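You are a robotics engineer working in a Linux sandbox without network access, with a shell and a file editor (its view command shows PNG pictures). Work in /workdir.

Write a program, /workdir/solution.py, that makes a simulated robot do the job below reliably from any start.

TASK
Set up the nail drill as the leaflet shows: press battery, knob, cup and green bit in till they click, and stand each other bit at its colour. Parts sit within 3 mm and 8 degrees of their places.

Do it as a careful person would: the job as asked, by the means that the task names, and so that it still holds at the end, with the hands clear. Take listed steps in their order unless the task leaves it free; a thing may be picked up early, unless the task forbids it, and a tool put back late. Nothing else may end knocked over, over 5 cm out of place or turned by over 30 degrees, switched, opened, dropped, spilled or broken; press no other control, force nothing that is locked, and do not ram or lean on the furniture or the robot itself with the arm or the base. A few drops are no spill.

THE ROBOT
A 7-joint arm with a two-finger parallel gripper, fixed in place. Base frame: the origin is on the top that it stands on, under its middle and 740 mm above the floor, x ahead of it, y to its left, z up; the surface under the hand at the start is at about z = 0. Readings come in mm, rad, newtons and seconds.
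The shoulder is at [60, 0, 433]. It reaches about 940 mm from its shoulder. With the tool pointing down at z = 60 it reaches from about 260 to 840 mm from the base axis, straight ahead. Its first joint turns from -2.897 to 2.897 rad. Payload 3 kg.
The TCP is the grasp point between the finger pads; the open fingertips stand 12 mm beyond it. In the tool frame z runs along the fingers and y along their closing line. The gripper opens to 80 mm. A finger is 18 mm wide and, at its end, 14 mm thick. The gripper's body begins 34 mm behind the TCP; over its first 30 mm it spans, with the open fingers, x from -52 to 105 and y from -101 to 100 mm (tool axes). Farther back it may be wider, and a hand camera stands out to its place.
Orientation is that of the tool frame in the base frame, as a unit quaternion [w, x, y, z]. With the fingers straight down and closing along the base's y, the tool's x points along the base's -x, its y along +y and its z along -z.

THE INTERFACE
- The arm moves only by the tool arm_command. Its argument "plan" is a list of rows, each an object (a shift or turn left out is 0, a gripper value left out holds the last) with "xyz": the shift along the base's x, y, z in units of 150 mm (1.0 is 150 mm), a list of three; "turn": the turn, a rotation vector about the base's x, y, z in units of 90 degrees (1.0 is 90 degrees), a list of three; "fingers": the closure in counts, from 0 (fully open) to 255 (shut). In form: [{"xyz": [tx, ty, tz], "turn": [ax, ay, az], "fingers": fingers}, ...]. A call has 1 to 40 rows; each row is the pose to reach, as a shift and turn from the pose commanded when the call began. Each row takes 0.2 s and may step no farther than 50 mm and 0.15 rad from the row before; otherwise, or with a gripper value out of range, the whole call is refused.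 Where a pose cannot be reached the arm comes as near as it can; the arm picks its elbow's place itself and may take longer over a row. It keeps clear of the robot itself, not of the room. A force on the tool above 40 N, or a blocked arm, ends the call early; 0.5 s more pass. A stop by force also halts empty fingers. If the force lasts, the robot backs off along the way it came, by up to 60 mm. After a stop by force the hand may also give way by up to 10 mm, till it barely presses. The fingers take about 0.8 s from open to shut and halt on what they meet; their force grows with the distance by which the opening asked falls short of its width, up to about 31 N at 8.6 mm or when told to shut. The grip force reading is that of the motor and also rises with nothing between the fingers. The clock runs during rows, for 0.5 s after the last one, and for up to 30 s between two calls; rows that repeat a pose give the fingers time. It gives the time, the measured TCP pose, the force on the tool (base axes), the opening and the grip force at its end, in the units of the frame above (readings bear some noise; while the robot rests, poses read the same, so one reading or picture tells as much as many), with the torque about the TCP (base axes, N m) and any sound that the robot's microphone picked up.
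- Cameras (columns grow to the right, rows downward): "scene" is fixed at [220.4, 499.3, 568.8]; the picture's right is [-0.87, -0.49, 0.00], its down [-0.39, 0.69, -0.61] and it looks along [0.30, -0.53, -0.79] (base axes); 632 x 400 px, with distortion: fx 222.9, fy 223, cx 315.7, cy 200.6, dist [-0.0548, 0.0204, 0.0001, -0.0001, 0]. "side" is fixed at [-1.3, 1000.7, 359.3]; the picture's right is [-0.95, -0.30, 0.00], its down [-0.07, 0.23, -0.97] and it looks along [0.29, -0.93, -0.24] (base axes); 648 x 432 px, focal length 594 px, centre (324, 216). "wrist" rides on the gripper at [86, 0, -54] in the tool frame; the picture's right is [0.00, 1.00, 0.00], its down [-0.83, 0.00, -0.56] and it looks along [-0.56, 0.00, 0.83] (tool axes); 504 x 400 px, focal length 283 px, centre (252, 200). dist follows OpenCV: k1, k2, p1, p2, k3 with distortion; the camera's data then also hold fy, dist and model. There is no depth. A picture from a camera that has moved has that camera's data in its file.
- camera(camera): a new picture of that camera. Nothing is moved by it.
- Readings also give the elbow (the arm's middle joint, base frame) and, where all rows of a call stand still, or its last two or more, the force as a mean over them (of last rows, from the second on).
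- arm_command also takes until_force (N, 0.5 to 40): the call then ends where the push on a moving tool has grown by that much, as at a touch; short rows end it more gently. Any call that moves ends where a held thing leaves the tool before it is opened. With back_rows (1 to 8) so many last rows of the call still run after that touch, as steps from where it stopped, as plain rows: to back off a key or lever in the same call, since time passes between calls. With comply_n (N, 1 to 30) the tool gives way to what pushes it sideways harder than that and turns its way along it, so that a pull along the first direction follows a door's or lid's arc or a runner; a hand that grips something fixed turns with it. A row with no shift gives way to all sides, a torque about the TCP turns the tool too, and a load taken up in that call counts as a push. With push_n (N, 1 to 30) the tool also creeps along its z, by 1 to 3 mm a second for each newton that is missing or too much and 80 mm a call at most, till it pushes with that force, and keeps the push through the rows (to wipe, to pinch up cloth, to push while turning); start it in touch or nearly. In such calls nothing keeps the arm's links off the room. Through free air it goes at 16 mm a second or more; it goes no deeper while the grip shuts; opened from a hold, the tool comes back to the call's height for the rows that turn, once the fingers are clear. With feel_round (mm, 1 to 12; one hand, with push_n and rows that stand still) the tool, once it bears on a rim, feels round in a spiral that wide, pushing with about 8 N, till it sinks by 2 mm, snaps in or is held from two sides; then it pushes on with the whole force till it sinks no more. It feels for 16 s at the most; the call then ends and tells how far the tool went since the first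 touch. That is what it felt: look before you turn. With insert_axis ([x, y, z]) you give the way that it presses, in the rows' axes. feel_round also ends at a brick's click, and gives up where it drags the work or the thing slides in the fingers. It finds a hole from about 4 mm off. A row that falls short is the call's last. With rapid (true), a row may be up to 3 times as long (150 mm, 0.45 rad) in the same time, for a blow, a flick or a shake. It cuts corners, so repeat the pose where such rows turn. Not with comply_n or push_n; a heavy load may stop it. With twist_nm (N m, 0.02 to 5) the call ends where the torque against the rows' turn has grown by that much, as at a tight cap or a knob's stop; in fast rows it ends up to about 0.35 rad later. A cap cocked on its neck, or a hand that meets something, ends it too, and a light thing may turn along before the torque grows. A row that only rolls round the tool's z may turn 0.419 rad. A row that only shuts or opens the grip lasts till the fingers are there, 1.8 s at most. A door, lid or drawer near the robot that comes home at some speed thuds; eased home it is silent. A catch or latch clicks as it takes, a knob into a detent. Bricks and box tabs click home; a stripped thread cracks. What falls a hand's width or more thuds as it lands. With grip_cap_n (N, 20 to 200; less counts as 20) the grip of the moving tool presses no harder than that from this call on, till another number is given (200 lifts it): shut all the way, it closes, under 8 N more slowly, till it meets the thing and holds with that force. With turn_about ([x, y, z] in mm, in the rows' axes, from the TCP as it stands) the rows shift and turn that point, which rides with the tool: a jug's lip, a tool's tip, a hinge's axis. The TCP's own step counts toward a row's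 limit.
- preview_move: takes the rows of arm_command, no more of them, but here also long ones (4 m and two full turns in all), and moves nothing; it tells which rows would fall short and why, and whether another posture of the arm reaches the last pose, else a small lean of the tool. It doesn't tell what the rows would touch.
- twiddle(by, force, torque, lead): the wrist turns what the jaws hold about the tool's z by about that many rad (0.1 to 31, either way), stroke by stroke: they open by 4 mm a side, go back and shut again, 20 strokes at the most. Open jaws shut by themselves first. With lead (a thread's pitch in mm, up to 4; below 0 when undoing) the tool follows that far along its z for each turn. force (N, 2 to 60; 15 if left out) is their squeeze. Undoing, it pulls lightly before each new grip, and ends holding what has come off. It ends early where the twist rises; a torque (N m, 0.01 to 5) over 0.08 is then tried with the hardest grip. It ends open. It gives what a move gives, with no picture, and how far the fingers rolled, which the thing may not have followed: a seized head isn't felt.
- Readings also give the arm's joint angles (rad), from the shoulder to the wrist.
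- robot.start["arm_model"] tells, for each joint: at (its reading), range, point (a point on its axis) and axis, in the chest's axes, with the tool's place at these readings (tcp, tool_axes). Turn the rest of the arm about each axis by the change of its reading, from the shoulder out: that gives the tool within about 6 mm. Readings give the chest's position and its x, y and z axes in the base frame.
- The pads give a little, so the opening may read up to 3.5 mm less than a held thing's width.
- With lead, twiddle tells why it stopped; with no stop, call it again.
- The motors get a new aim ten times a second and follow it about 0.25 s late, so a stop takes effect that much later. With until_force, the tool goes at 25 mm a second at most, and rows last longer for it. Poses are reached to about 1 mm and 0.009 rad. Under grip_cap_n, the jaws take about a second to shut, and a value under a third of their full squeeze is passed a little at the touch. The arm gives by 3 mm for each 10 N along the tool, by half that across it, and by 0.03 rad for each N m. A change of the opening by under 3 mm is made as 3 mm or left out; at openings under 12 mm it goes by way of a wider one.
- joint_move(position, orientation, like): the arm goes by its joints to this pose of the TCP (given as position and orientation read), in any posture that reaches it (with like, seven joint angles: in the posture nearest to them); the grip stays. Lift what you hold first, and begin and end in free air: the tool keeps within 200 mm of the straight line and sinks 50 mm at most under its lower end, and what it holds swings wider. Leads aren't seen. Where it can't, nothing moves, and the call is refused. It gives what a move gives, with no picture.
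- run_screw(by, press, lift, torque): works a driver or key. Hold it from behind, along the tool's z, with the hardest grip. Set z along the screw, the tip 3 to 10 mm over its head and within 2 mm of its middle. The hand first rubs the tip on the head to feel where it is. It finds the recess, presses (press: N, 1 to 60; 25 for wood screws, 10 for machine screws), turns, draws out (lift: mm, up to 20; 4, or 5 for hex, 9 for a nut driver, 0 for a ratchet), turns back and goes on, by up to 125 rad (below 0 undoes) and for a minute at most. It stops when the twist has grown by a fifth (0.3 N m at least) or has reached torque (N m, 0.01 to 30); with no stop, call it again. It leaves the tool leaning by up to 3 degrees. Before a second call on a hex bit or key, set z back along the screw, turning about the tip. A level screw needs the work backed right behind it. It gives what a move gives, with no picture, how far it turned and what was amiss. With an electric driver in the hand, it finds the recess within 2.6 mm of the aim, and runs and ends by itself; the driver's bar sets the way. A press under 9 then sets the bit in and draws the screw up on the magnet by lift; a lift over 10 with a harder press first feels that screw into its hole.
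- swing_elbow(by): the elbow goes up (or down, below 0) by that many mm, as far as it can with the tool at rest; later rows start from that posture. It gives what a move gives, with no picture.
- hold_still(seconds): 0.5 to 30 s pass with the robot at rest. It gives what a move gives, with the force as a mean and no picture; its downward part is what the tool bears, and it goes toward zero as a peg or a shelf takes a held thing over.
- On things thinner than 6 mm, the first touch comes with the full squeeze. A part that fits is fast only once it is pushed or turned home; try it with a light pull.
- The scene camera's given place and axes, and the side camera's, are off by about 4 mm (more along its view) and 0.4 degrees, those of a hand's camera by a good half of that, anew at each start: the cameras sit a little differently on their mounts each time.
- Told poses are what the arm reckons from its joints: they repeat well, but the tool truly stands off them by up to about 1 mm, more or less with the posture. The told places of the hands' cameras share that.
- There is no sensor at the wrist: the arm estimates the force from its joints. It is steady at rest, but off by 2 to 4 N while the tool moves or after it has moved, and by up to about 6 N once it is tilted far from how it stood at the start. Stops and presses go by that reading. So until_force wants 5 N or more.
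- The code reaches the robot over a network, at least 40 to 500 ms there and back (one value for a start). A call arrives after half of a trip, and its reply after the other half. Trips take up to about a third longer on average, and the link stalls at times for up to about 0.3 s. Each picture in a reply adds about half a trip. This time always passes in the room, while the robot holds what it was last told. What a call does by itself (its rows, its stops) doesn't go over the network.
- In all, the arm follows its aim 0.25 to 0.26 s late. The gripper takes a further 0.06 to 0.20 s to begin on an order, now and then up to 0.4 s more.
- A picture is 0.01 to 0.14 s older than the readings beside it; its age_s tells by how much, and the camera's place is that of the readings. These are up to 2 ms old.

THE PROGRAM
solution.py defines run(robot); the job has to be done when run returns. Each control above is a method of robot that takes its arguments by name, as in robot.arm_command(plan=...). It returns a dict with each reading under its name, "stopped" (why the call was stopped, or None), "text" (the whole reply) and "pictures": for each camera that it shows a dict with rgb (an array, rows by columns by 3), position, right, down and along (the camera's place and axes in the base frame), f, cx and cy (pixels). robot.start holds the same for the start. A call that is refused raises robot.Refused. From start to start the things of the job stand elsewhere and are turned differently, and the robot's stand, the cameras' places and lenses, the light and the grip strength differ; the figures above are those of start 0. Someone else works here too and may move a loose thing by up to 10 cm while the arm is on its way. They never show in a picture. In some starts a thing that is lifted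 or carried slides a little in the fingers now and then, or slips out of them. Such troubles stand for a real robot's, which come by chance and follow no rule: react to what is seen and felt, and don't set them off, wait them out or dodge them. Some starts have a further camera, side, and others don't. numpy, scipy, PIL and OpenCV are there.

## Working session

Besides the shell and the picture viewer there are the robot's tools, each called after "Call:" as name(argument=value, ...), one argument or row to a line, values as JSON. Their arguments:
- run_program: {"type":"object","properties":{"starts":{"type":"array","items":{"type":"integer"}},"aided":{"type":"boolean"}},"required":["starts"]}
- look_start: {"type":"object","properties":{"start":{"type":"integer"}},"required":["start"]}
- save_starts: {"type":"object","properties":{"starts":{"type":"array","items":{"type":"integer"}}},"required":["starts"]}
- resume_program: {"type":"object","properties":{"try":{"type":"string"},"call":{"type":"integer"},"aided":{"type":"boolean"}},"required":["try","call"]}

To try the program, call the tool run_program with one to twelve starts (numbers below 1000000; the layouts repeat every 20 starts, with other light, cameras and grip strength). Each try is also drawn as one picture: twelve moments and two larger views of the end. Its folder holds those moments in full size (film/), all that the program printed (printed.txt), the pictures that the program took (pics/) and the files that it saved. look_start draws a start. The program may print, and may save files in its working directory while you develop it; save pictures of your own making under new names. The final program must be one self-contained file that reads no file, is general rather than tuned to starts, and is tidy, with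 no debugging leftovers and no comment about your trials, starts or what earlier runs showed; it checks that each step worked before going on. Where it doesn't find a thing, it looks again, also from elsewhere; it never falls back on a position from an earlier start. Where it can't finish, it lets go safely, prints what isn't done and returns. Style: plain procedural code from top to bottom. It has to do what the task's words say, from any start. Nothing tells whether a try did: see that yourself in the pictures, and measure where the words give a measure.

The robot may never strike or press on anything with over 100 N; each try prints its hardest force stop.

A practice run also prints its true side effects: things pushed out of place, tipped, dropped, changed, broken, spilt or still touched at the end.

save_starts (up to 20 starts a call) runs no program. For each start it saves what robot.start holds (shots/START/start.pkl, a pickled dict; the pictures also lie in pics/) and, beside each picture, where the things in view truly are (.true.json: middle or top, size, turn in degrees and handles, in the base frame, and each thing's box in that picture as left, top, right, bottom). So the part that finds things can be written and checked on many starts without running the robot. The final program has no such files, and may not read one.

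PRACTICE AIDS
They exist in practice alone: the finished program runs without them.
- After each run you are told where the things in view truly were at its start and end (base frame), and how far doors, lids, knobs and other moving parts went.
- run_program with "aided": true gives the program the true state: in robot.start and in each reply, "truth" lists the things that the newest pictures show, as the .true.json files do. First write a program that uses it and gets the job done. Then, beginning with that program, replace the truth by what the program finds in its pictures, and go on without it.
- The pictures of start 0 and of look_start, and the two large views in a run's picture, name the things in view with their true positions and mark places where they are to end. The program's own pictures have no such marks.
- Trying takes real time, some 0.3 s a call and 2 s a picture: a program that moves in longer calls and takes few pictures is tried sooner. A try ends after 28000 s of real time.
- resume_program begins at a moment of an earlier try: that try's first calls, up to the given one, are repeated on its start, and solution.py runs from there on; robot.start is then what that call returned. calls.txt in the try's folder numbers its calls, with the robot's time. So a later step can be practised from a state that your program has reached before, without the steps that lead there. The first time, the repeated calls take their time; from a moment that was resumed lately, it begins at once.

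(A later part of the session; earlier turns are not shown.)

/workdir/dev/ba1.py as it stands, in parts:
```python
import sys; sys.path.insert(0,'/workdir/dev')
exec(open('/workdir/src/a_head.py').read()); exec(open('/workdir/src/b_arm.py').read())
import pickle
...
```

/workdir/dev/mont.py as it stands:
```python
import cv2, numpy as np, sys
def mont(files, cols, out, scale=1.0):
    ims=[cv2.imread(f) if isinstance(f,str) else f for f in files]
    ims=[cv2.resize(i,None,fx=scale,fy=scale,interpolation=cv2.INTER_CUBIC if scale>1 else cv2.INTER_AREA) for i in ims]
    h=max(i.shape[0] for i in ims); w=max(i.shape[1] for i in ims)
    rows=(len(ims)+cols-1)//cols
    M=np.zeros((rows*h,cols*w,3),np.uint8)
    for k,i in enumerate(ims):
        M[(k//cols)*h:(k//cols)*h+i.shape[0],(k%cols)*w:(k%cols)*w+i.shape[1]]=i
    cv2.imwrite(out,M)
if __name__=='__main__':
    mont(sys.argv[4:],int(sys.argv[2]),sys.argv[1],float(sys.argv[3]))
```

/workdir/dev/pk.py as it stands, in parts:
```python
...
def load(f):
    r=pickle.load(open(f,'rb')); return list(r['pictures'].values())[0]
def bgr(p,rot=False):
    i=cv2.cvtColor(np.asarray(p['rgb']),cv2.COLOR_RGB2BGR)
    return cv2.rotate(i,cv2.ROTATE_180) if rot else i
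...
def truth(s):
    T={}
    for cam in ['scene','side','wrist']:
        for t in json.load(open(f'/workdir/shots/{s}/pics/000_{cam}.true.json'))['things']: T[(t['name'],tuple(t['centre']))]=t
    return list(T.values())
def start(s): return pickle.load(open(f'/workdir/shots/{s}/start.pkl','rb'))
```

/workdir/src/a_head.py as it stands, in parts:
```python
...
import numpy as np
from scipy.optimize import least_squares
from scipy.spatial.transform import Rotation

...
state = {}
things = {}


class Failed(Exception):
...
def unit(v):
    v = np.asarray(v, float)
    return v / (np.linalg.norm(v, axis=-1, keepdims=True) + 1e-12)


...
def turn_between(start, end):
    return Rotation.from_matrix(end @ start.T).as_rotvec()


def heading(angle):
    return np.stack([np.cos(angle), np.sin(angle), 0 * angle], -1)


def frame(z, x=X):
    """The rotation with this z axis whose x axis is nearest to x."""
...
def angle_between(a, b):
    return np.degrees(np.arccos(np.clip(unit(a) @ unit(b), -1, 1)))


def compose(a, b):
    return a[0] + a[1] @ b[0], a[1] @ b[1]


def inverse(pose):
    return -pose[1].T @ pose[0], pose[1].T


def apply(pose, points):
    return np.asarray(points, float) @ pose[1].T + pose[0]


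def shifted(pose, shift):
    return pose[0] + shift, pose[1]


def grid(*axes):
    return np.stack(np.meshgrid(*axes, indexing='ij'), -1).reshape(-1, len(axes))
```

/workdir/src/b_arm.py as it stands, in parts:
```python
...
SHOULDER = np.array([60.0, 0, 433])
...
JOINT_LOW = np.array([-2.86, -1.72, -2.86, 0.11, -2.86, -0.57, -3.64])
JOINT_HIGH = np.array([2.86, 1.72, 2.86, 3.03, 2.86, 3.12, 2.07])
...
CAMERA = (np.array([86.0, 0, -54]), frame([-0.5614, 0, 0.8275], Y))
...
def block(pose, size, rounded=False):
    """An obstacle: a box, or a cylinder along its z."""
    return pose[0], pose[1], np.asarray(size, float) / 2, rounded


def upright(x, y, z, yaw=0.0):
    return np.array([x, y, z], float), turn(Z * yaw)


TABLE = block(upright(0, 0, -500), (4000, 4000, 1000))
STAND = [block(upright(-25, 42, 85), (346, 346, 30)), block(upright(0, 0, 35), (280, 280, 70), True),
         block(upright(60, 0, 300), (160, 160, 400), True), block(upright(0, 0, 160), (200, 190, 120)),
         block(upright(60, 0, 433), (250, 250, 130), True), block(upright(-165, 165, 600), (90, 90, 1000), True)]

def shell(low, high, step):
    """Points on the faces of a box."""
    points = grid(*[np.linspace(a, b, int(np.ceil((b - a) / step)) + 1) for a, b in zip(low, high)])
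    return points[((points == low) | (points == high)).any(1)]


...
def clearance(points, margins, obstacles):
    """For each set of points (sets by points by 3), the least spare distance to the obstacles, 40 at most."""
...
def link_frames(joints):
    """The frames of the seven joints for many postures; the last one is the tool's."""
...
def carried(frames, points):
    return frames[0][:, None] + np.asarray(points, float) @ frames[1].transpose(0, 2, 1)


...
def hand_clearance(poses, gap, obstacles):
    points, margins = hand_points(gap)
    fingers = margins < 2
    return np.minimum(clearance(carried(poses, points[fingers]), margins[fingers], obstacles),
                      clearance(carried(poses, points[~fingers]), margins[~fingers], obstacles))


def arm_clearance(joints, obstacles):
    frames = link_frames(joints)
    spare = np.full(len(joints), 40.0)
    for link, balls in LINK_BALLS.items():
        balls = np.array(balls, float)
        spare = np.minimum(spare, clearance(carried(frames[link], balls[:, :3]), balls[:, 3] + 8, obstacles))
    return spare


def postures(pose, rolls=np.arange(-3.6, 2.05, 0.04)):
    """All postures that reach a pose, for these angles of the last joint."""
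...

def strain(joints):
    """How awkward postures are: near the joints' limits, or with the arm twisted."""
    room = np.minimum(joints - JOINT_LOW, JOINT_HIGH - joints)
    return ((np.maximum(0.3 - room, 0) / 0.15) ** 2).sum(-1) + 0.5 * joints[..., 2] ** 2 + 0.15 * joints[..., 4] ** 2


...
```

View /workdir/out/a.png

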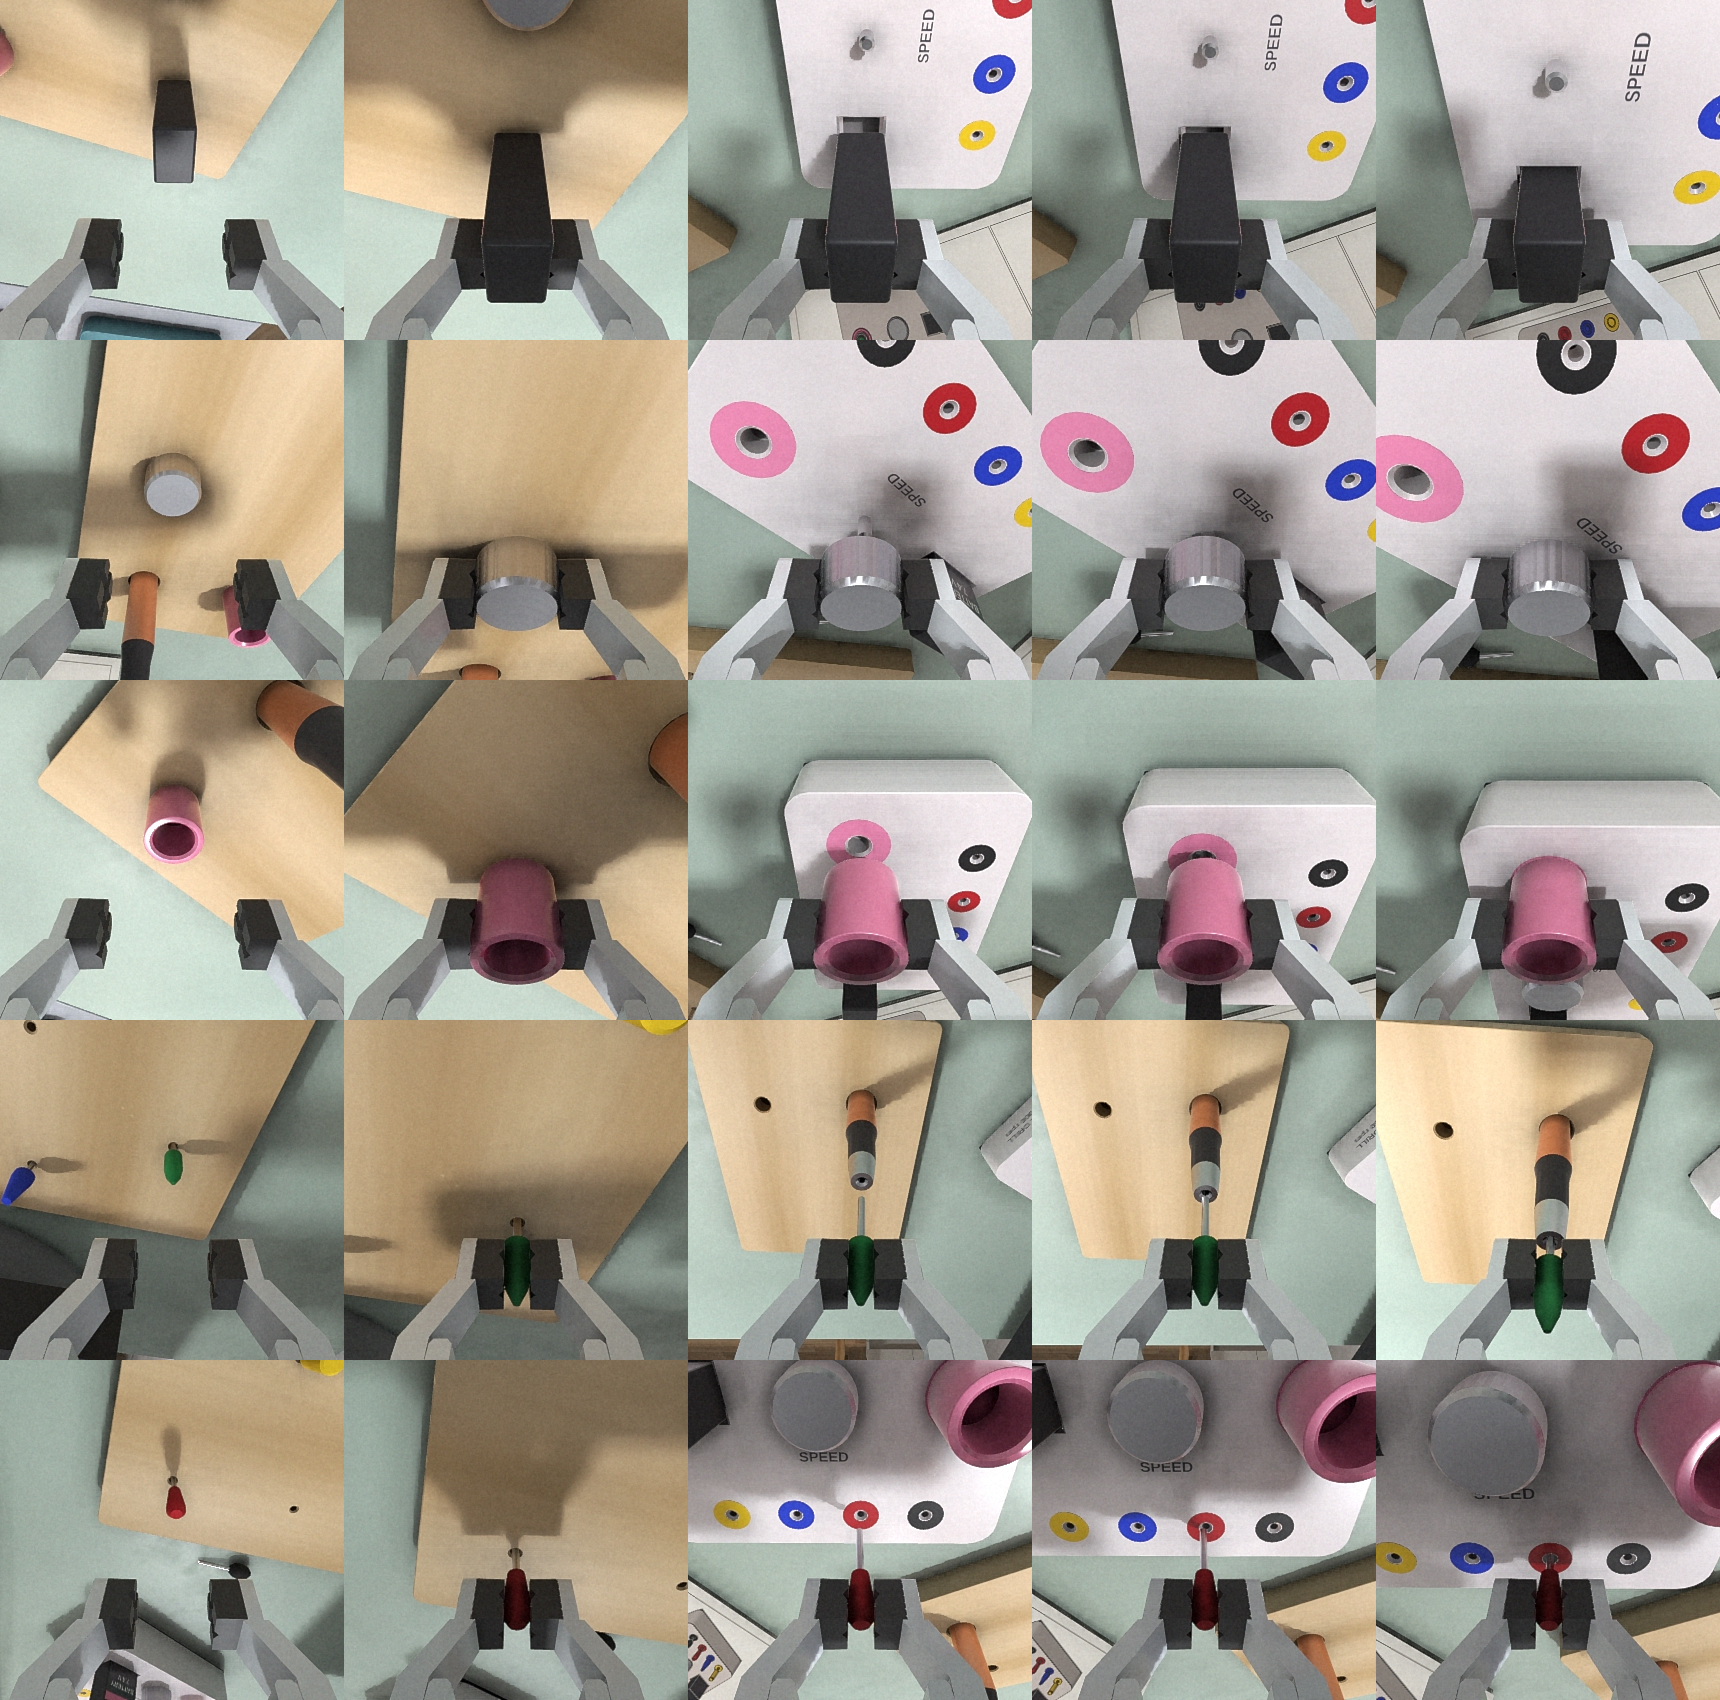

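View /workdir/out/b.png

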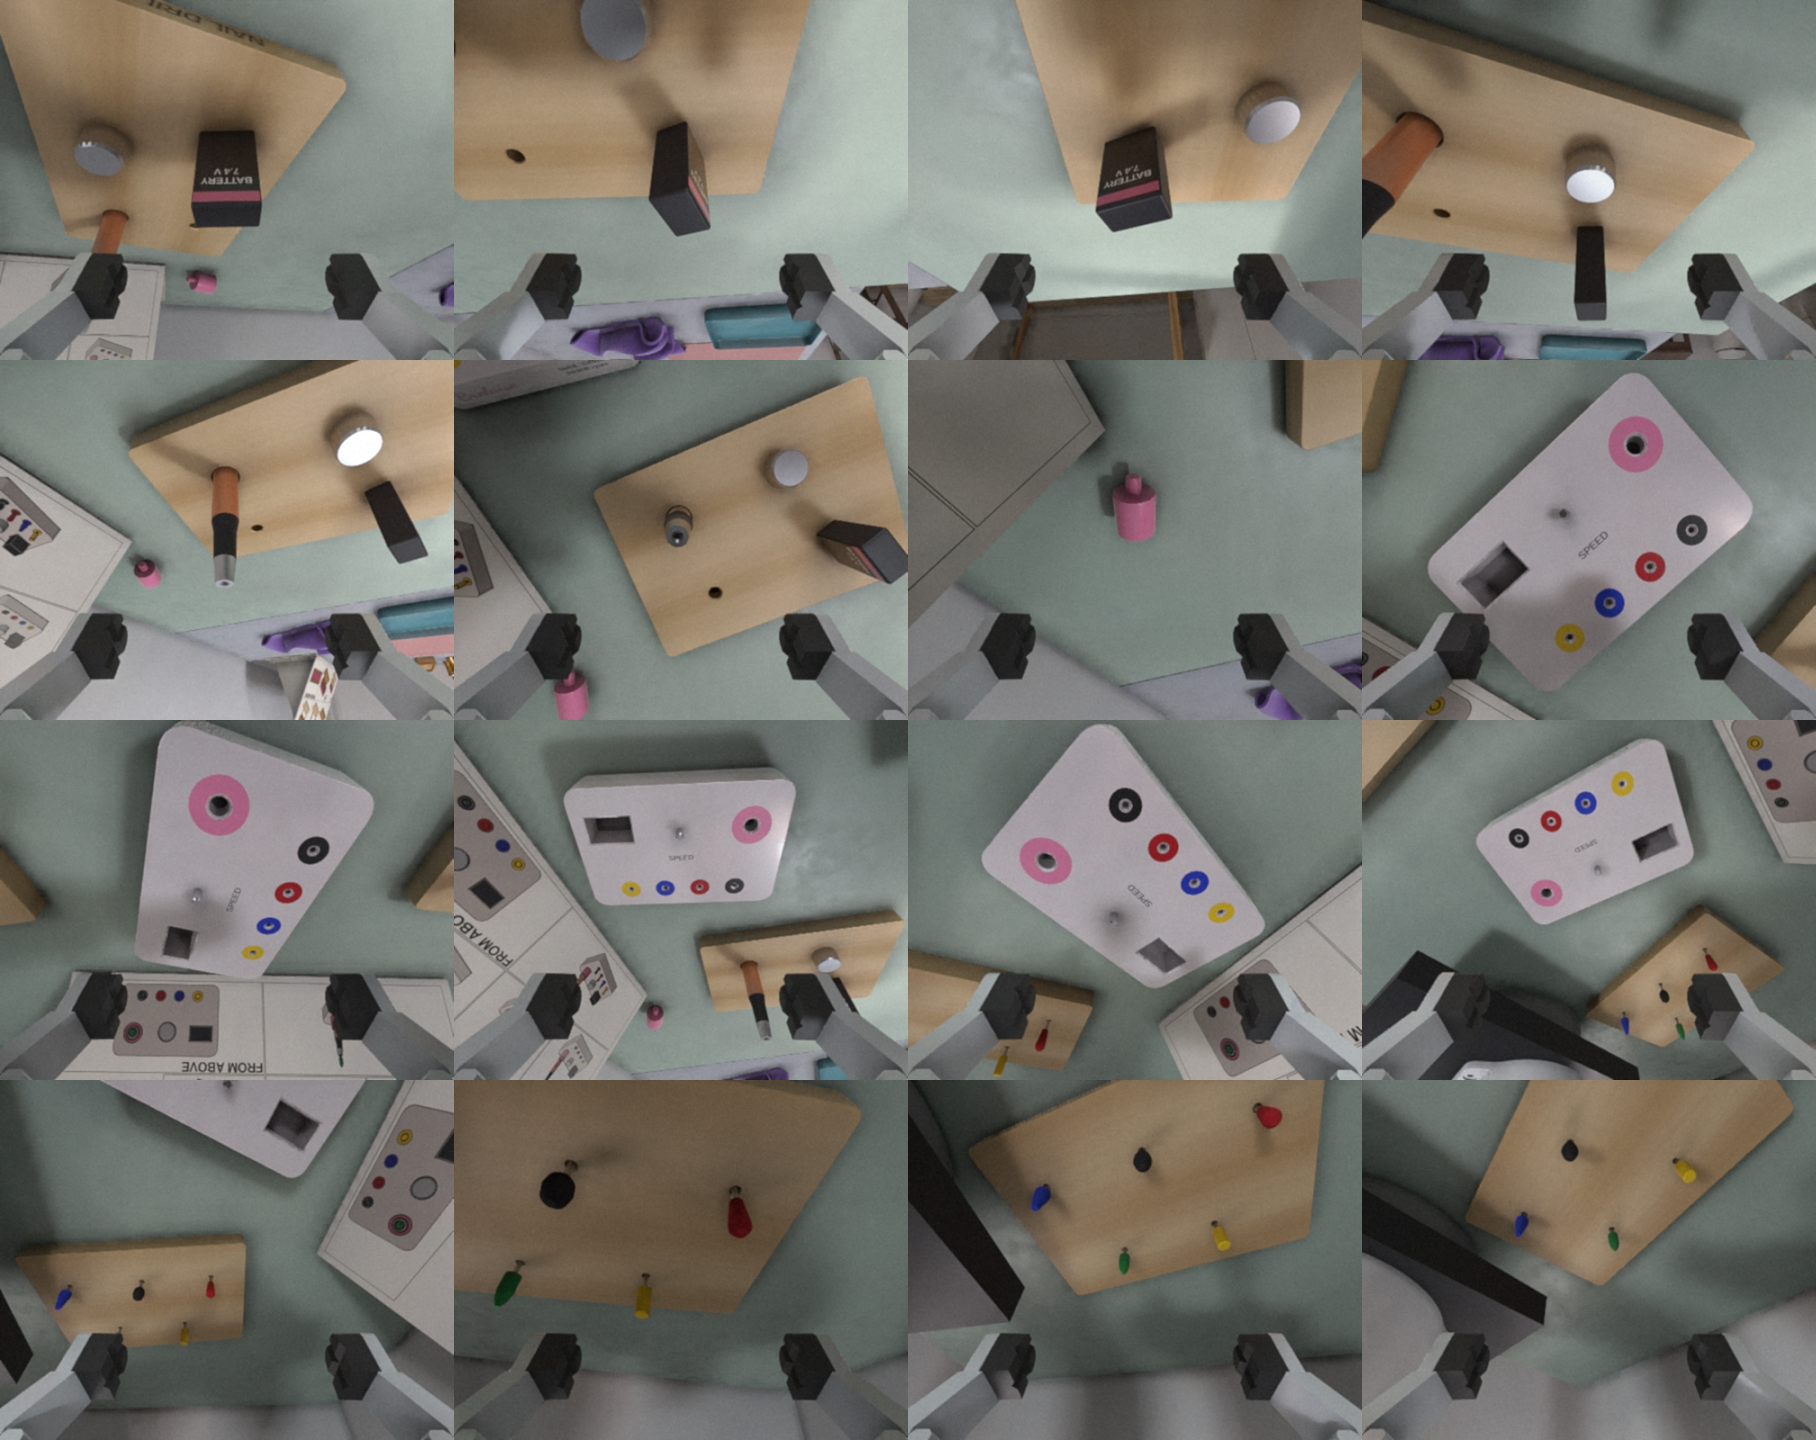

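```bash
cd /workdir; rm out/a.png out/b.png; python -c "
import sys,os; sys.path.insert(0,'dev')
from pk import *
last={}
for n in ['dock','battery','knob','cup','handpiece','green','black','red','blue']:
  for k in range(8):
    f=f'runs/008_start2/{n}{k}.pkl'
    if not os.path.exists(f): continue
    r=pickle.load(open(f,'rb'))
    for t in r['truth']:
      if 'size' not in t: print(t); continue
      key=(t['name'],t['size'][2],t['centre'][1]>200)
      if key in last and last[key][0]!=t['centre']: print(n,k,r['reading']['time_s'],key,last[key],t['centre'],r['reading']['joint angles'])
      last[key]=(t['centre'],n,k)
def crop(f,w=60,h=60):
    return bgr(load(f))[200-h:200+h+30,252-w:252+w]
mont([crop(f'runs/008_start{s}/{n}{k}.pkl',45,65) for s,n in [(0,'green'),(0,'black'),(0,'red'),(0,'blue'),(0,'yellow'),(2,'black')] for k in (0,1)],6,'out/a.png',3)
mont([crop(f'runs/008_start{s}/{n}{k}.pkl',90,125) for s,n in [(0,'battery'),(0,'knob'),(2,'cup'),(0,'handpiece')] for k in (0,1)],4,'out/b.png',1.7)
"|cut -c1-250|head -30; grep -n -B1 -A1 -E ' (5[0-9])\.[0-9] s' runs/008_start2/calls.txt
```

```text
knob 0 56.2 ('speed knob', 18.0, True) ([226.0, 390.0, 29.0], 'battery', 3) [279.0, 398.0, 29.0] [1.257, 0.564, -0.133, 2.464, 2.087, 0.696, -3.353]
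{'name': 'towel', 'centre': [370.0, 929.0, 20.0], 'corners': [[290.0, 1055.0, 8.0], [293.0, 827.0, 22.0], [500.0, 895.0, 25.0], [470.0, 996.0, 3.0]], 'top_z': 61.0, 'own_corners': [[293.0, 827.0, 22.0], [347.0, 942.0, 2.0], [290.0, 1055.0, 8.0], [485
green 1 166.6 ('nail drill leaflet', 265.0, False) ([576.0, 178.0, 133.0], 'handpiece', 3) [582.0, 175.0, 133.0] [-0.515, 0.449, -0.091, 2.8, 0.562, 0.536, -2.937]
black 1 185.2 ('polishing bit', 46.0, False) ([314.0, -135.0, 28.0], 'black', 0) [313.0, -138.0, 28.0] [-0.302, 0.696, -0.103, 2.599, -1.948, -0.115, -3.252]
black 1 185.2 ('polishing bit', 48.0, False) ([192.0, -57.0, 29.0], 'black', 0) [193.0, -58.0, 29.0] [-0.302, 0.696, -0.103, 2.599, -1.948, -0.115, -3.252]
black 1 185.2 ('polishing bit', 47.0, False) ([351.0, -53.0, 29.0], 'black', 0) [351.0, -58.0, 29.0] [-0.302, 0.696, -0.103, 2.599, -1.948, -0.115, -3.252]
black 1 185.2 ('polishing bit', 49.0, False) ([229.0, -136.0, 30.0], 'black', 0) [227.0, -138.0, 30.0] [-0.302, 0.696, -0.103, 2.599, -1.948, -0.115, -3.252]
black 1 185.2 ('nail drill parts board', 20.0, False) ([273.0, -95.0, 10.0], 'black', 0) [273.0, -98.0, 10.0] [-0.302, 0.696, -0.103, 2.599, -1.948, -0.115, -3.252]
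black 2 194.2 ('polishing bit', 46.0, False) ([313.0, -138.0, 28.0], 'black', 1) [313.0, -148.0, 28.0] [-0.379, 0.637, 0.286, 2.676, -1.925, 0.321, 0.843]
black 2 194.2 ('polishing bit', 48.0, False) ([193.0, -58.0, 29.0], 'black', 1) [196.0, -60.0, 29.0] [-0.379, 0.637, 0.286, 2.676, -1.925, 0.321, 0.843]
black 2 194.2 ('polishing bit', 47.0, False) ([351.0, -58.0, 29.0], 'black', 1) [356.0, -71.0, 29.0] [-0.379, 0.637, 0.286, 2.676, -1.925, 0.321, 0.843]
black 2 194.2 ('polishing bit', 49.0, False) ([227.0, -138.0, 30.0], 'black', 1) [227.0, -141.0, 30.0] [-0.379, 0.637, 0.286, 2.676, -1.925, 0.321, 0.843]
black 2 194.2 ('nail drill parts board', 20.0, False) ([273.0, -98.0, 10.0], 'black', 1) [274.0, -105.0, 10.0] [-0.379, 0.637, 0.286, 2.676, -1.925, 0.321, 0.843]
26-26 49.5 s joint_move
27:27 54.5 s joint_move
28:28 54.7 s camera
29:29 56.2 s joint_move
30:30 56.3 s camera
31-31 61.8 s joint_move
```

View /workdir/out/a.png

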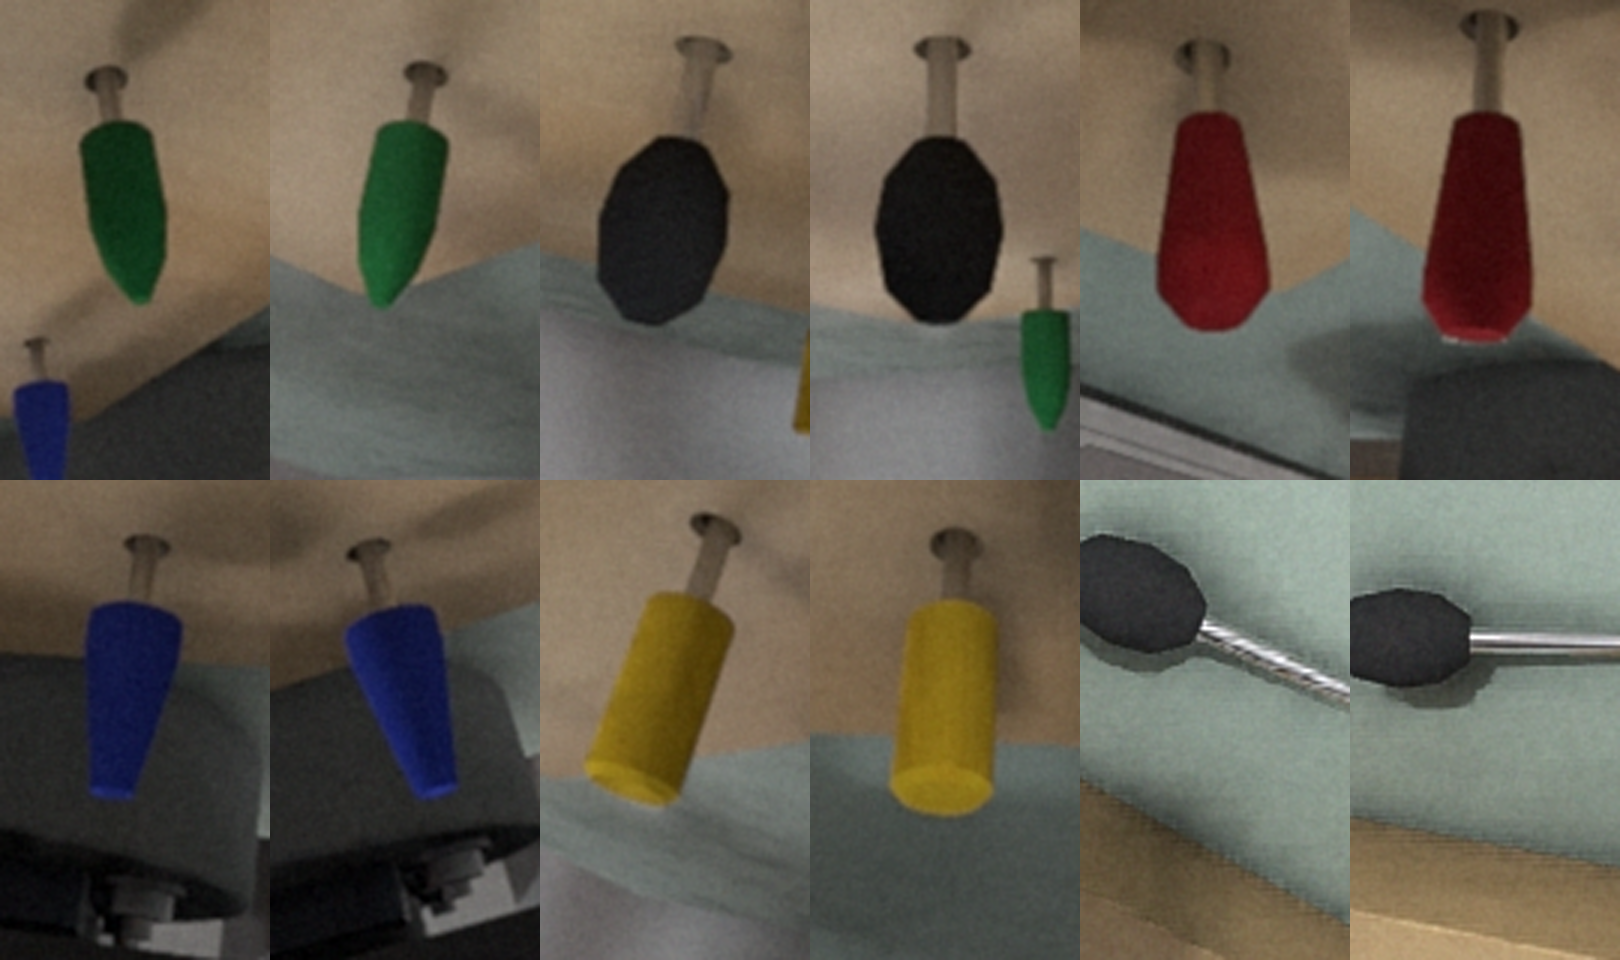

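View /workdir/out/b.png

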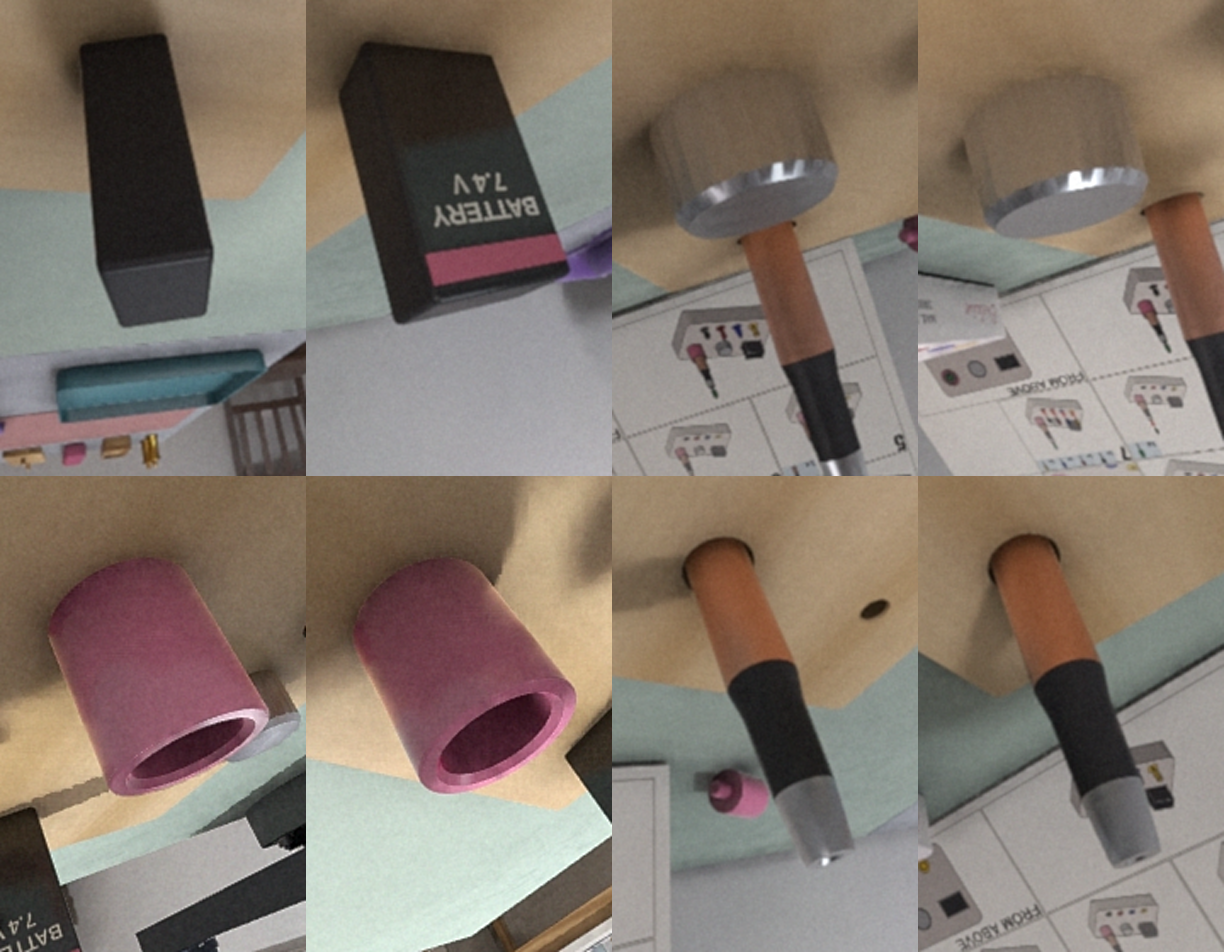

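```bash
cd /workdir; python -c "
import sys,os; sys.path.insert(0,'dev')
from pk import *
for n,k in [('battery',3),('knob',0),('handpiece',3),('green',0),('green',1),('black',0),('black',1),('black',2)]:
    r=pickle.load(open(f'runs/008_start2/{n}{k}.pkl','rb'))['reading']; print(n,k,r['time_s'],r['position'],r['joint angles'],r['force'])
"; grep -E ' 1[5-9][0-9]\.[0-9] s' runs/008_start2/calls.txt
```

```text
battery 3 54.5 [200.3, 459.6, 100.6] [1.321, 0.531, -0.066, 2.36, 2.447, 0.511, -3.15] [1.1, 1.3, 1.5]
knob 0 56.2 [205.3, 396.8, 72.2] [1.257, 0.564, -0.133, 2.464, 2.087, 0.696, -3.353] [0.1, 1.1, 3.0]
handpiece 3 146.6 [344.5, 379.2, 115.8] [0.63, 0.536, 0.147, 2.288, 1.038, 0.698, -2.021] [0.5, -0.9, 1.6]
green 0 156.0 [221.2, -155.0, 73.4] [-0.302, 0.461, -0.208, 2.81, -1.346, 0.532, -3.236] [-1.2, -0.6, 1.0]
green 1 166.6 [230.4, -113.4, 72.6] [-0.515, 0.449, -0.091, 2.8, 0.562, 0.536, -2.937] [0.5, 0.1, 1.1]
black 0 183.1 [305.5, -4.2, 36.5] [-0.208, 0.698, -0.072, 2.515, -2.304, -0.08, -3.257] [0.8, 0.1, -0.5]
black 1 185.2 [292.4, -9.6, 37.8] [-0.302, 0.696, -0.103, 2.599, -1.948, -0.115, -3.252] [0.6, 0.9, 0.2]
black 2 194.2 [303.1, 49.8, 38.5] [-0.379, 0.637, 0.286, 2.676, -1.925, 0.321, 0.843] [0.6, -1.8, 1.9]
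64 150.8 s joint_move
65 156.0 s joint_move
66 156.1 s camera
67 161.8 s joint_move
68 166.6 s joint_move
69 166.7 s camera
70 168.9 s joint_move
71 169.0 s camera
72 171.2 s joint_move
73 171.4 s camera
74 177.8 s joint_move
75 183.1 s joint_move
76 183.2 s camera
77 185.2 s joint_move
78 185.3 s camera
79 190.8 s joint_move
80 194.2 s joint_move
81 194.4 s camera
82 196.5 s joint_move
83 196.6 s camera
```

```bash
cd /workdir; python - <<'EOF'
import sys; sys.path.insert(0,'dev')
from pk import *
for s in range(20):
    st=start(s); w=st['pictures']['wrist']; T=truth(s)
    print(s,st['position'],round(w['f'],1),w['cx'],w['cy'],w['rgb'].shape,'dist' in w,[ (t['centre'][:2],t['yaw']) for t in T if 'leaflet' in t['name'] and t['size'][2]==265][:1])
EOF
```

```text
0 [511.2, -44.1, 327.3] 282.9 252.0 200.0 (400, 504, 3) False [([554.0, 199.0], -90.0)]
1 [459.4, -260.6, 341.1] 282.9 252.0 200.0 (400, 504, 3) False [([630.0, -172.0], -132.0)]
2 [245.8, 418.2, 328.4] 282.9 252.0 200.0 (400, 504, 3) False []
3 [137.1, 530.2, 274.3] 282.9 252.0 200.0 (400, 504, 3) False []
4 [453.6, 72.5, 336.1] 282.9 252.0 200.0 (400, 504, 3) False [([560.0, 172.0], -90.0)]
5 [255.0, 315.3, 339.6] 282.9 252.0 200.0 (400, 504, 3) False []
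6 [324.4, 429.7, 345.1] 282.9 252.0 200.0 (400, 504, 3) False []
7 [416.9, 279.3, 270.9] 282.9 252.0 200.0 (400, 504, 3) False [([565.0, 142.0], -89.0)]
8 [471.7, -112.8, 300.4] 282.9 252.0 200.0 (400, 504, 3) False [([569.0, 76.0], -91.0)]
9 [461.5, 148.6, 254.2] 282.9 252.0 200.0 (400, 504, 3) False [([646.0, -122.0], -128.0)]
10 [315.6, -306.6, 352.0] 282.9 252.0 200.0 (400, 504, 3) False [([573.0, -211.0], -133.0)]
11 [333.4, -352.4, 355.8] 282.9 252.0 200.0 (400, 504, 3) False [([572.0, -198.0], -135.0)]
12 [458.6, 159.0, 289.2] 282.9 252.0 200.0 (400, 504, 3) False []
13 [506.1, 240.1, 306.8] 282.9 252.0 200.0 (400, 504, 3) False [([531.0, 13.0], -92.0)]
14 [308.9, -326.2, 340.2] 282.9 252.0 200.0 (400, 504, 3) False [([586.0, -168.0], -133.0)]
15 [513.9, 222.2, 330.7] 282.9 252.0 200.0 (400, 504, 3) False [([562.0, 51.0], -91.0)]
16 [462.5, -163.5, 276.7] 282.9 252.0 200.0 (400, 504, 3) False [([512.0, 87.0], -86.0)]
17 [505.9, 144.9, 348.0] 282.9 252.0 200.0 (400, 504, 3) False [([559.0, 118.0], -86.0)]
18 [429.4, 354.8, 353.7] 282.9 252.0 200.0 (400, 504, 3) False [([530.0, 210.0], -90.0)]
19 [436.8, -126.3, 292.4] 282.9 252.0 200.0 (400, 504, 3) False [([435.0, -380.0], -136.0)]
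```

```bash
cd /workdir; python - <<'EOF'
import re
s=open('src/a_head.py').read()
s=s.replace("from scipy.optimize import least_squares\n","from scipy.spatial import ConvexHull\n")
open('src/a_head.py','w').write(s)
EOF
cat > src/c_parts.py <<'EOF'


# ---------------------------------------------------------------- the things and their shapes

def piece(colour, points):
    """A convex piece of a thing: its colour, its corners and the planes that bound it."""
    hull = ConvexHull(points)
    return dict(colour=colour, corners=hull.points[hull.vertices], planes=np.unique(hull.equations.round(4), axis=0))


def lathe(colour, *outline, at=(0, 0)):
    """A round piece from its outline of (z, radius) pairs."""
    circle = heading(np.linspace(0, 2 * np.pi, 32, endpoint=False))
    return piece(colour, np.vstack([circle * radius + (*at, z) for z, radius in outline]))


def slab(colour, length, width, low, high, corner, at=(0, 0)):
    """A box with rounded upright edges."""
    arcs = heading(np.linspace(0, 2 * np.pi, 24, endpoint=False) + np.pi / 24)
    rim = arcs * corner + np.sign(arcs) * (length / 2 - corner, width / 2 - corner, 0)
    return piece(colour, np.vstack([rim + (*at, low), rim + (*at, high)]))


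def bit(colour, *head):
    return [lathe(colour, *head), lathe('metal', (0, 1.1), (0.6, 1.5), (head[0][0], 1.5))]


RINGS = {'yellow': (-48, -36), 'blue': (-16, -36), 'red': (16, -36), 'black': (48, -36)}
LEAFLET_UP = np.array([0.5, 0, 0.866])
BOARD = [slab('wood', 170, 240, -20, 0, 5)]

# The first piece of a part is the one it is known by. A part's origin is at the end that goes in, its z runs
# to the other end. The origin of the dock and of a board is in its top, the leaflet's in its lower edge.
SHAPES = {
    'dock': [slab('white', 170, 110, -38, 0, 12), lathe('pink', (0, 15.5), (0.1, 15.5), at=(56, 22))]
    + [lathe(colour, (0, 8.9), (0.1, 8.9), at=at) for colour, at in RINGS.items()],
    'leaflet': [piece('white', grid([0, 3], [-210, 210], [0, 305]) @ np.array([X, Y, LEAFLET_UP]))],
    'first board': BOARD,
    'second board': BOARD,
    'battery': [slab('black', 35, 21, 0, 58, 1)],
    'knob': [lathe('grey', (17.9, 13.5), (18, 13.5)), lathe('metal', (0, 14.8), (16, 14.8), (17.9, 13.5))],
    'cup': [lathe('pink', (12, 15), (44, 15)), lathe('pink', (0, 4.2), (1, 5), (12, 5))],
    'handpiece': [lathe('orange', (0, 9), (1, 10), (60, 10)), lathe('black', (60, 10), (68, 8.8)),
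                  lathe('black', (68, 8.8), (90, 8.8)), lathe('metal', (90, 8.8), (110, 6))],
    'green': bit('green', (27, 4.5), (37, 5), (43, 3.8), (49, 1)),
    'black': bit('black', (27, 2.5), (30, 5.3), (35.5, 6.5), (41, 5.3), (44, 2.5)),
    'red': bit('red', (27, 3.3), (43, 5.2), (47, 3)),
    'blue': bit('blue', (27, 5.2), (31, 5.8), (48, 2.5)),
    'yellow': bit('yellow', (27, 5), (46, 5))}

# In the leaflet's order. grip: the height on the part to hold it at; seat: where its origin belongs on the dock
# (on the handpiece, for the green bit); depth: how far it goes in.
PARTS = {
    'battery': dict(grip=48, seat=(-56, 22, -26), depth=26, clicks=True),
    'knob': dict(grip=11, seat=(0, 20, 0), depth=11, clicks=True),
    'cup': dict(grip=33, seat=(56, 22, -12), depth=12, clicks=True),
    'handpiece': dict(grip=80, seat=(56, 22, 4), depth=28, clicks=False),
    'green': dict(grip=36, seat=(0, 0, 94), depth=16, clicks=True),
    'black': dict(grip=35.5, seat=(*RINGS['black'], -18), depth=18, clicks=False),
    'red': dict(grip=41, seat=(*RINGS['red'], -18), depth=18, clicks=False),
    'blue': dict(grip=33, seat=(*RINGS['blue'], -18), depth=18, clicks=False),
    'yellow': dict(grip=37, seat=(*RINGS['yellow'], -18), depth=18, clicks=False)}


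def corners_of(name):
    return np.vstack([each['corners'] for each in SHAPES[name]])


def size_of(name):
    return np.ptp(corners_of(name), axis=0)


def blocks_of(name, pose):
    """The obstacles that a thing makes."""
    if name == 'leaflet':
        return [block(compose(pose, (LEAFLET_UP * 152 + (87, 0, -50), frame(LEAFLET_UP))), (204, 424, 310))]
    corners = corners_of(name)
    middle = apply(pose, (corners.min(0) + corners.max(0)) / 2)
    blocks = [block((middle, pose[1]), size_of(name), name in PARTS and name != 'battery')]
    if name == 'dock':
        blocks.append(block(compose(pose, upright(0, 20, 5.5)), (6, 6, 11), True))
    return blocks


def obstacles(*but):
    """All that the hand has to keep clear of."""
    blocks = [each for name, pose in things.items() if name not in but for each in blocks_of(name, pose)]
    return [TABLE] + STAND + state['walls'] + blocks
EOF
cat > src/d_move.py <<'EOF'


# ---------------------------------------------------------------- moving

def tool():
    w, x, y, z = state['reading']['orientation']
    return np.array(state['reading']['position'], float), Rotation.from_quat([x, y, z, w]).as_matrix()


def joints():
    return np.array(state['reading']['joint angles'], float)


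def gap():
    return state['reading']['finger_gap']


def tool_at(posture):
    position, rotation = link_frames(posture[None])[6]
    return position[0], rotation[0]


def note(reply, aim):
    """Keeps a move's readings and the pose that the arm is now told to hold; true if the move ran to its end."""
    state['reading'] = reply
    state['heard'] += str(reply.get('heard') or '')
    state['aim'] = tool() if reply['stopped'] else aim
    return not reply['stopped']


def glide(pose, step=10.0, **options):
    """Moves the tool straight to a pose, by this many mm a row."""
    position, rotation = state['aim']
    shift, twist = pose[0] - position, turn_between(rotation, pose[1])
    count = min(int(max(np.linalg.norm(shift) / step, np.linalg.norm(twist) / 0.1)) + 1, 40)
    rows = [{'xyz': (shift * share / 150).tolist(), 'turn': (twist * share / (np.pi / 2)).tolist()}
            for share in np.linspace(0, 1, count + 1)[1:]]
    return note(state['robot'].arm_command(plan=rows, **options), pose)


def set_fingers(opening):
    closure = int(np.clip(255 * (1 - opening / 80), 0, 255))
    note(state['robot'].arm_command(plan=[{'fingers': closure}] * 3), state['aim'])


def spare_room(postures_, blocks):
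    """For each posture, how far the arm, the hand and what it holds stay from the obstacles."""
    poses = link_frames(postures_)[6]
    spare = np.minimum(hand_clearance(poses, gap(), blocks), arm_clearance(postures_, blocks))
    if state['held']:
        half = size_of(state['held']) * (0.5, 0.5, 1)
        points = apply(state['hold'], shell(-half * (1, 1, 0), half, 12))
        spare = np.minimum(spare, clearance(carried(poses, points), np.zeros(len(points)), blocks))
    return spare


def easy_postures(pose):
    """The postures for a pose that keep well off the joints' limits."""
    found = postures(pose)
    return found[limit_room(found) > 0.1]


def raised(posture, rise):
    """A posture like this one with the hand higher up, and farther out where it must be."""
    pose = tool_at(posture)
    outward = unit((pose[0] - SHOULDER) * (1, 1, 0))
    found = np.vstack([easy_postures(shifted(pose, rise * (Z + share * outward))) for share in (0, 0.4, 0.8)])
    if not len(found):
        return posture
    return found[np.argmin(((found - posture) ** 2).sum(1) + 0.05 * strain(found))]


def ways(start, goal):
    """Lists of postures that lead from one to another, the plainest first."""
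    yield [goal]
    for rise in (30, 60, 100, 160, 240):
        first, last = raised(start, rise), raised(goal, rise)
        yield from ([last, goal], [first, goal], [first, last, goal])
    for _ in range(150):
        first, last = raised(start, dice.uniform(0, 250)), raised(goal, dice.uniform(0, 250))
        middle = first + (last - first) * dice.uniform(0.2, 0.8)
        middle += (np.array([middle[0] + middle[2], -0.3, 0, 2.5, 0, 1, middle[6]]) - middle) * dice.uniform()
        yield [first, np.clip(middle + dice.normal(0, 0.2, 7), JOINT_LOW + 0.2, JOINT_HIGH - 0.2), last, goal]


def between(start, end, step):
    return np.linspace(start, end, int(abs(end - start).max() / step) + 2)[1:]


def travel(goal):
    """Takes the arm to a posture by a clear way; false if it finds none."""
    blocks = obstacles()
    for _ in range(3):
        start = joints()
        ends = spare_room(np.array([start, goal]), blocks)
        for way in ways(start, goal):
            path = np.vstack([between(a, b, 0.04) for a, b in zip([start] + way, way)])
            tips = link_frames(path)[6][0]
            needed = np.minimum(ends[0] + 0.1 * np.linalg.norm(tips - tool()[0], axis=1),
                                ends[1] + 0.1 * np.linalg.norm(tips - tips[-1], axis=1))
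            needed = np.minimum(needed - 2, 20)
            if all((spare_room(path[k::4], blocks) > needed[k::4]).all() for k in range(min(4, len(path)))):
                break
        else:
            return False
        if all(swing(posture) for a, b in zip([start] + way, way) for posture in between(a, b, 1.5)):
            return True
    return False


def swing(posture):
    """Moves straight by the joints."""
    pose = tool_at(posture)
    x, y, z, w = Rotation.from_matrix(pose[1]).as_quat()
    try:
        reply = state['robot'].joint_move(position=pose[0].tolist(), orientation=[w, x, y, z], like=posture.tolist())
    except state['robot'].Refused:
        return False
    return note(reply, pose)
EOF
python - <<'EOF'
s=open('/workdir/src/b_arm.py').read()
s=s.replace('''    frames = link_frames(joints)
    spare = np.full(len(joints), 40.0)
    for link''','''    frames = link_frames(joints)
    obstacles = [each for each in obstacles if not any(each is own for own in STAND[2:])]
    spare = np.full(len(joints), 40.0)
    for link''')
s=s.replace('''STAND = [block(upright(-25, 42, 85), (346, 346, 30)), block(upright(0, 0, 35), (280, 280, 70), True),
         block(upright(60, 0, 300), (160, 160, 400), True), block(upright(0, 0, 160), (200, 190, 120)),
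         block(upright(60, 0, 433), (250, 250, 130), True), block(upright(-165, 165, 600), (90, 90, 1000), True)]''',
'''# The robot's plate and its pole, then its pedestal and its fixed links.
STAND = [block(upright(-25, 42, 85), (346, 346, 30)), block(upright(-165, 165, 600), (90, 90, 1000), True),
         block(upright(0, 0, 35), (280, 280, 70), True), block(upright(0, 0, 160), (200, 190, 120)),
         block(upright(60, 0, 300), (160, 160, 400), True), block(upright(60, 0, 433), (250, 250, 130), True)]''')
s=s.replace('''def strain(joints):
    """How awkward postures are: near the joints' limits, or with the arm twisted."""
    room = np.minimum(joints - JOINT_LOW, JOINT_HIGH - joints)''','''def limit_room(joints):
    return np.minimum(joints - JOINT_LOW, JOINT_HIGH - joints).min(-1)


def strain(joints):
    """How awkward postures are: near the joints' limits, or with the arm twisted."""
    room = np.minimum(joints - JOINT_LOW, JOINT_HIGH - joints)''')
open('/workdir/src/b_arm.py','w').write(s)
s=open('/workdir/src/a_head.py').read()
s=s.replace("things = {}\n","things = {}\ndice = np.random.default_rng(0)\n")
open('/workdir/src/a_head.py','w').write(s)
EOF
cat > dev/x_collect.py <<'EOF'
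import pickle
np.set_printoptions(suppress=True,linewidth=170,precision=2)
NAMES={44:'black',46:'yellow',47:'red',48:'blue',49:'green'}
def tname(t):
    n=t['name']
    if 'polishing' in n: return NAMES[int(t['size'][2])]
    if 'nail drill' not in n and 'knob' not in n and 'drill' not in n and 'handpiece' not in n: return None
    for k in ('battery','knob','cup','handpiece','dock','leaflet','board'):
        if k in n: return k
TRUTH={}
def snap(name):
    r=state['robot'].camera(camera='wrist'); r['reading']={k:v for k,v in state['reading'].items() if k!='pictures'}
    pickle.dump(r,open(name+'.pkl','wb'))
    for t in r['truth']:
        n=tname(t)
        if not n: continue
        c=np.array(t['centre'],float); yaw=np.radians(t['yaw'])
        if n=='board': n='first board' if c[1]>0 and np.arctan2(c[1],c[0])>0.1 else 'second board'
        TRUTH[n]=t
        if n=='leaflet':
            things[n]=compose(upright(c[0],c[1],0,yaw+np.pi/2),upright(-96.5,0,0)); state['walls']=[block(compose(things[n],upright(700,0,0)),(1000,3000,3000)),block(compose(upright(0,0,0,yaw+np.pi/2),upright(0,-900,0)),(3000,1000,3000))]
        elif n in PARTS: things[n]=upright(c[0],c[1],t['foot_top_z'][0],yaw)
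        else: things[n]=upright(c[0],c[1],40 if n=='dock' else 20,yaw)
def view_pose(eye,along,down):
    return compose((np.array(eye,float),frame(along,np.cross(down,along))),inverse(CAMERA))
def run(robot):
    state.update(robot=robot,reading=robot.start,heard='',walls=[],held=None); state['aim']=tool()
    p=tool()[0]; u=unit((p-SHOULDER)*(1,1,0))
    glide(shifted(tool(),Z*(430-p[2])-u*40),30)
    az=np.radians([-55,-20,15,50,85])
    if np.arctan2(u[1],u[0])>0.25: az=az[::-1]
    for k,a in enumerate(az):
        u=heading(a); pose=view_pose(SHOULDER*(1,1,0)+215*u+490*Z,unit(-Z+0.33*u),u); Q=easy_postures(pose)
        q=Q[np.argmin(strain(Q))]
        if not travel(q): print('no way',k)
        snap(f's{k}')
    for n in ['dock']+list(PARTS):
        if n not in TRUTH: print('unseen',n); continue
        k=0; used=[]
        for rep in range(2 if n!='dock' else 6):
            c=np.array(TRUTH[n]['centre'],float)+dice.normal(0,5,3); best=[]; blocks=obstacles()
            for _ in range(80):
                lean=dice.uniform(0.2,0.75); a=-Z*np.cos(lean)+heading(np.array(dice.uniform(-4,4)))*np.sin(lean)
                pose=view_pose(c-a*(190 if n in('dock','handpiece') else 160),a,heading(np.array(dice.uniform(-4,4))))
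                Q=easy_postures(pose)
                if not len(Q): continue
                cost=strain(Q)+0.1*((Q-joints())**2).sum(1)+sum(5*max(0,1-angle_between(a,b)/45) for b in used)
                best.append((cost.min(),Q[cost.argmin()],a))
            best.sort(key=lambda b:b[0])
            for _,q,a in best[:40]:
                if spare_room(q[None],blocks)[0]>20:
                    if travel(q): snap(f'{n}{rep}'); used.append(a); break
                    print('travel failed',n,joints(),q)
            else: print('no view',n)
EOF
cat src/a_head.py src/b_arm.py src/c_parts.py src/d_move.py dev/x_collect.py > solution.py; python -c "import solution"
```

```text
(no output)
```

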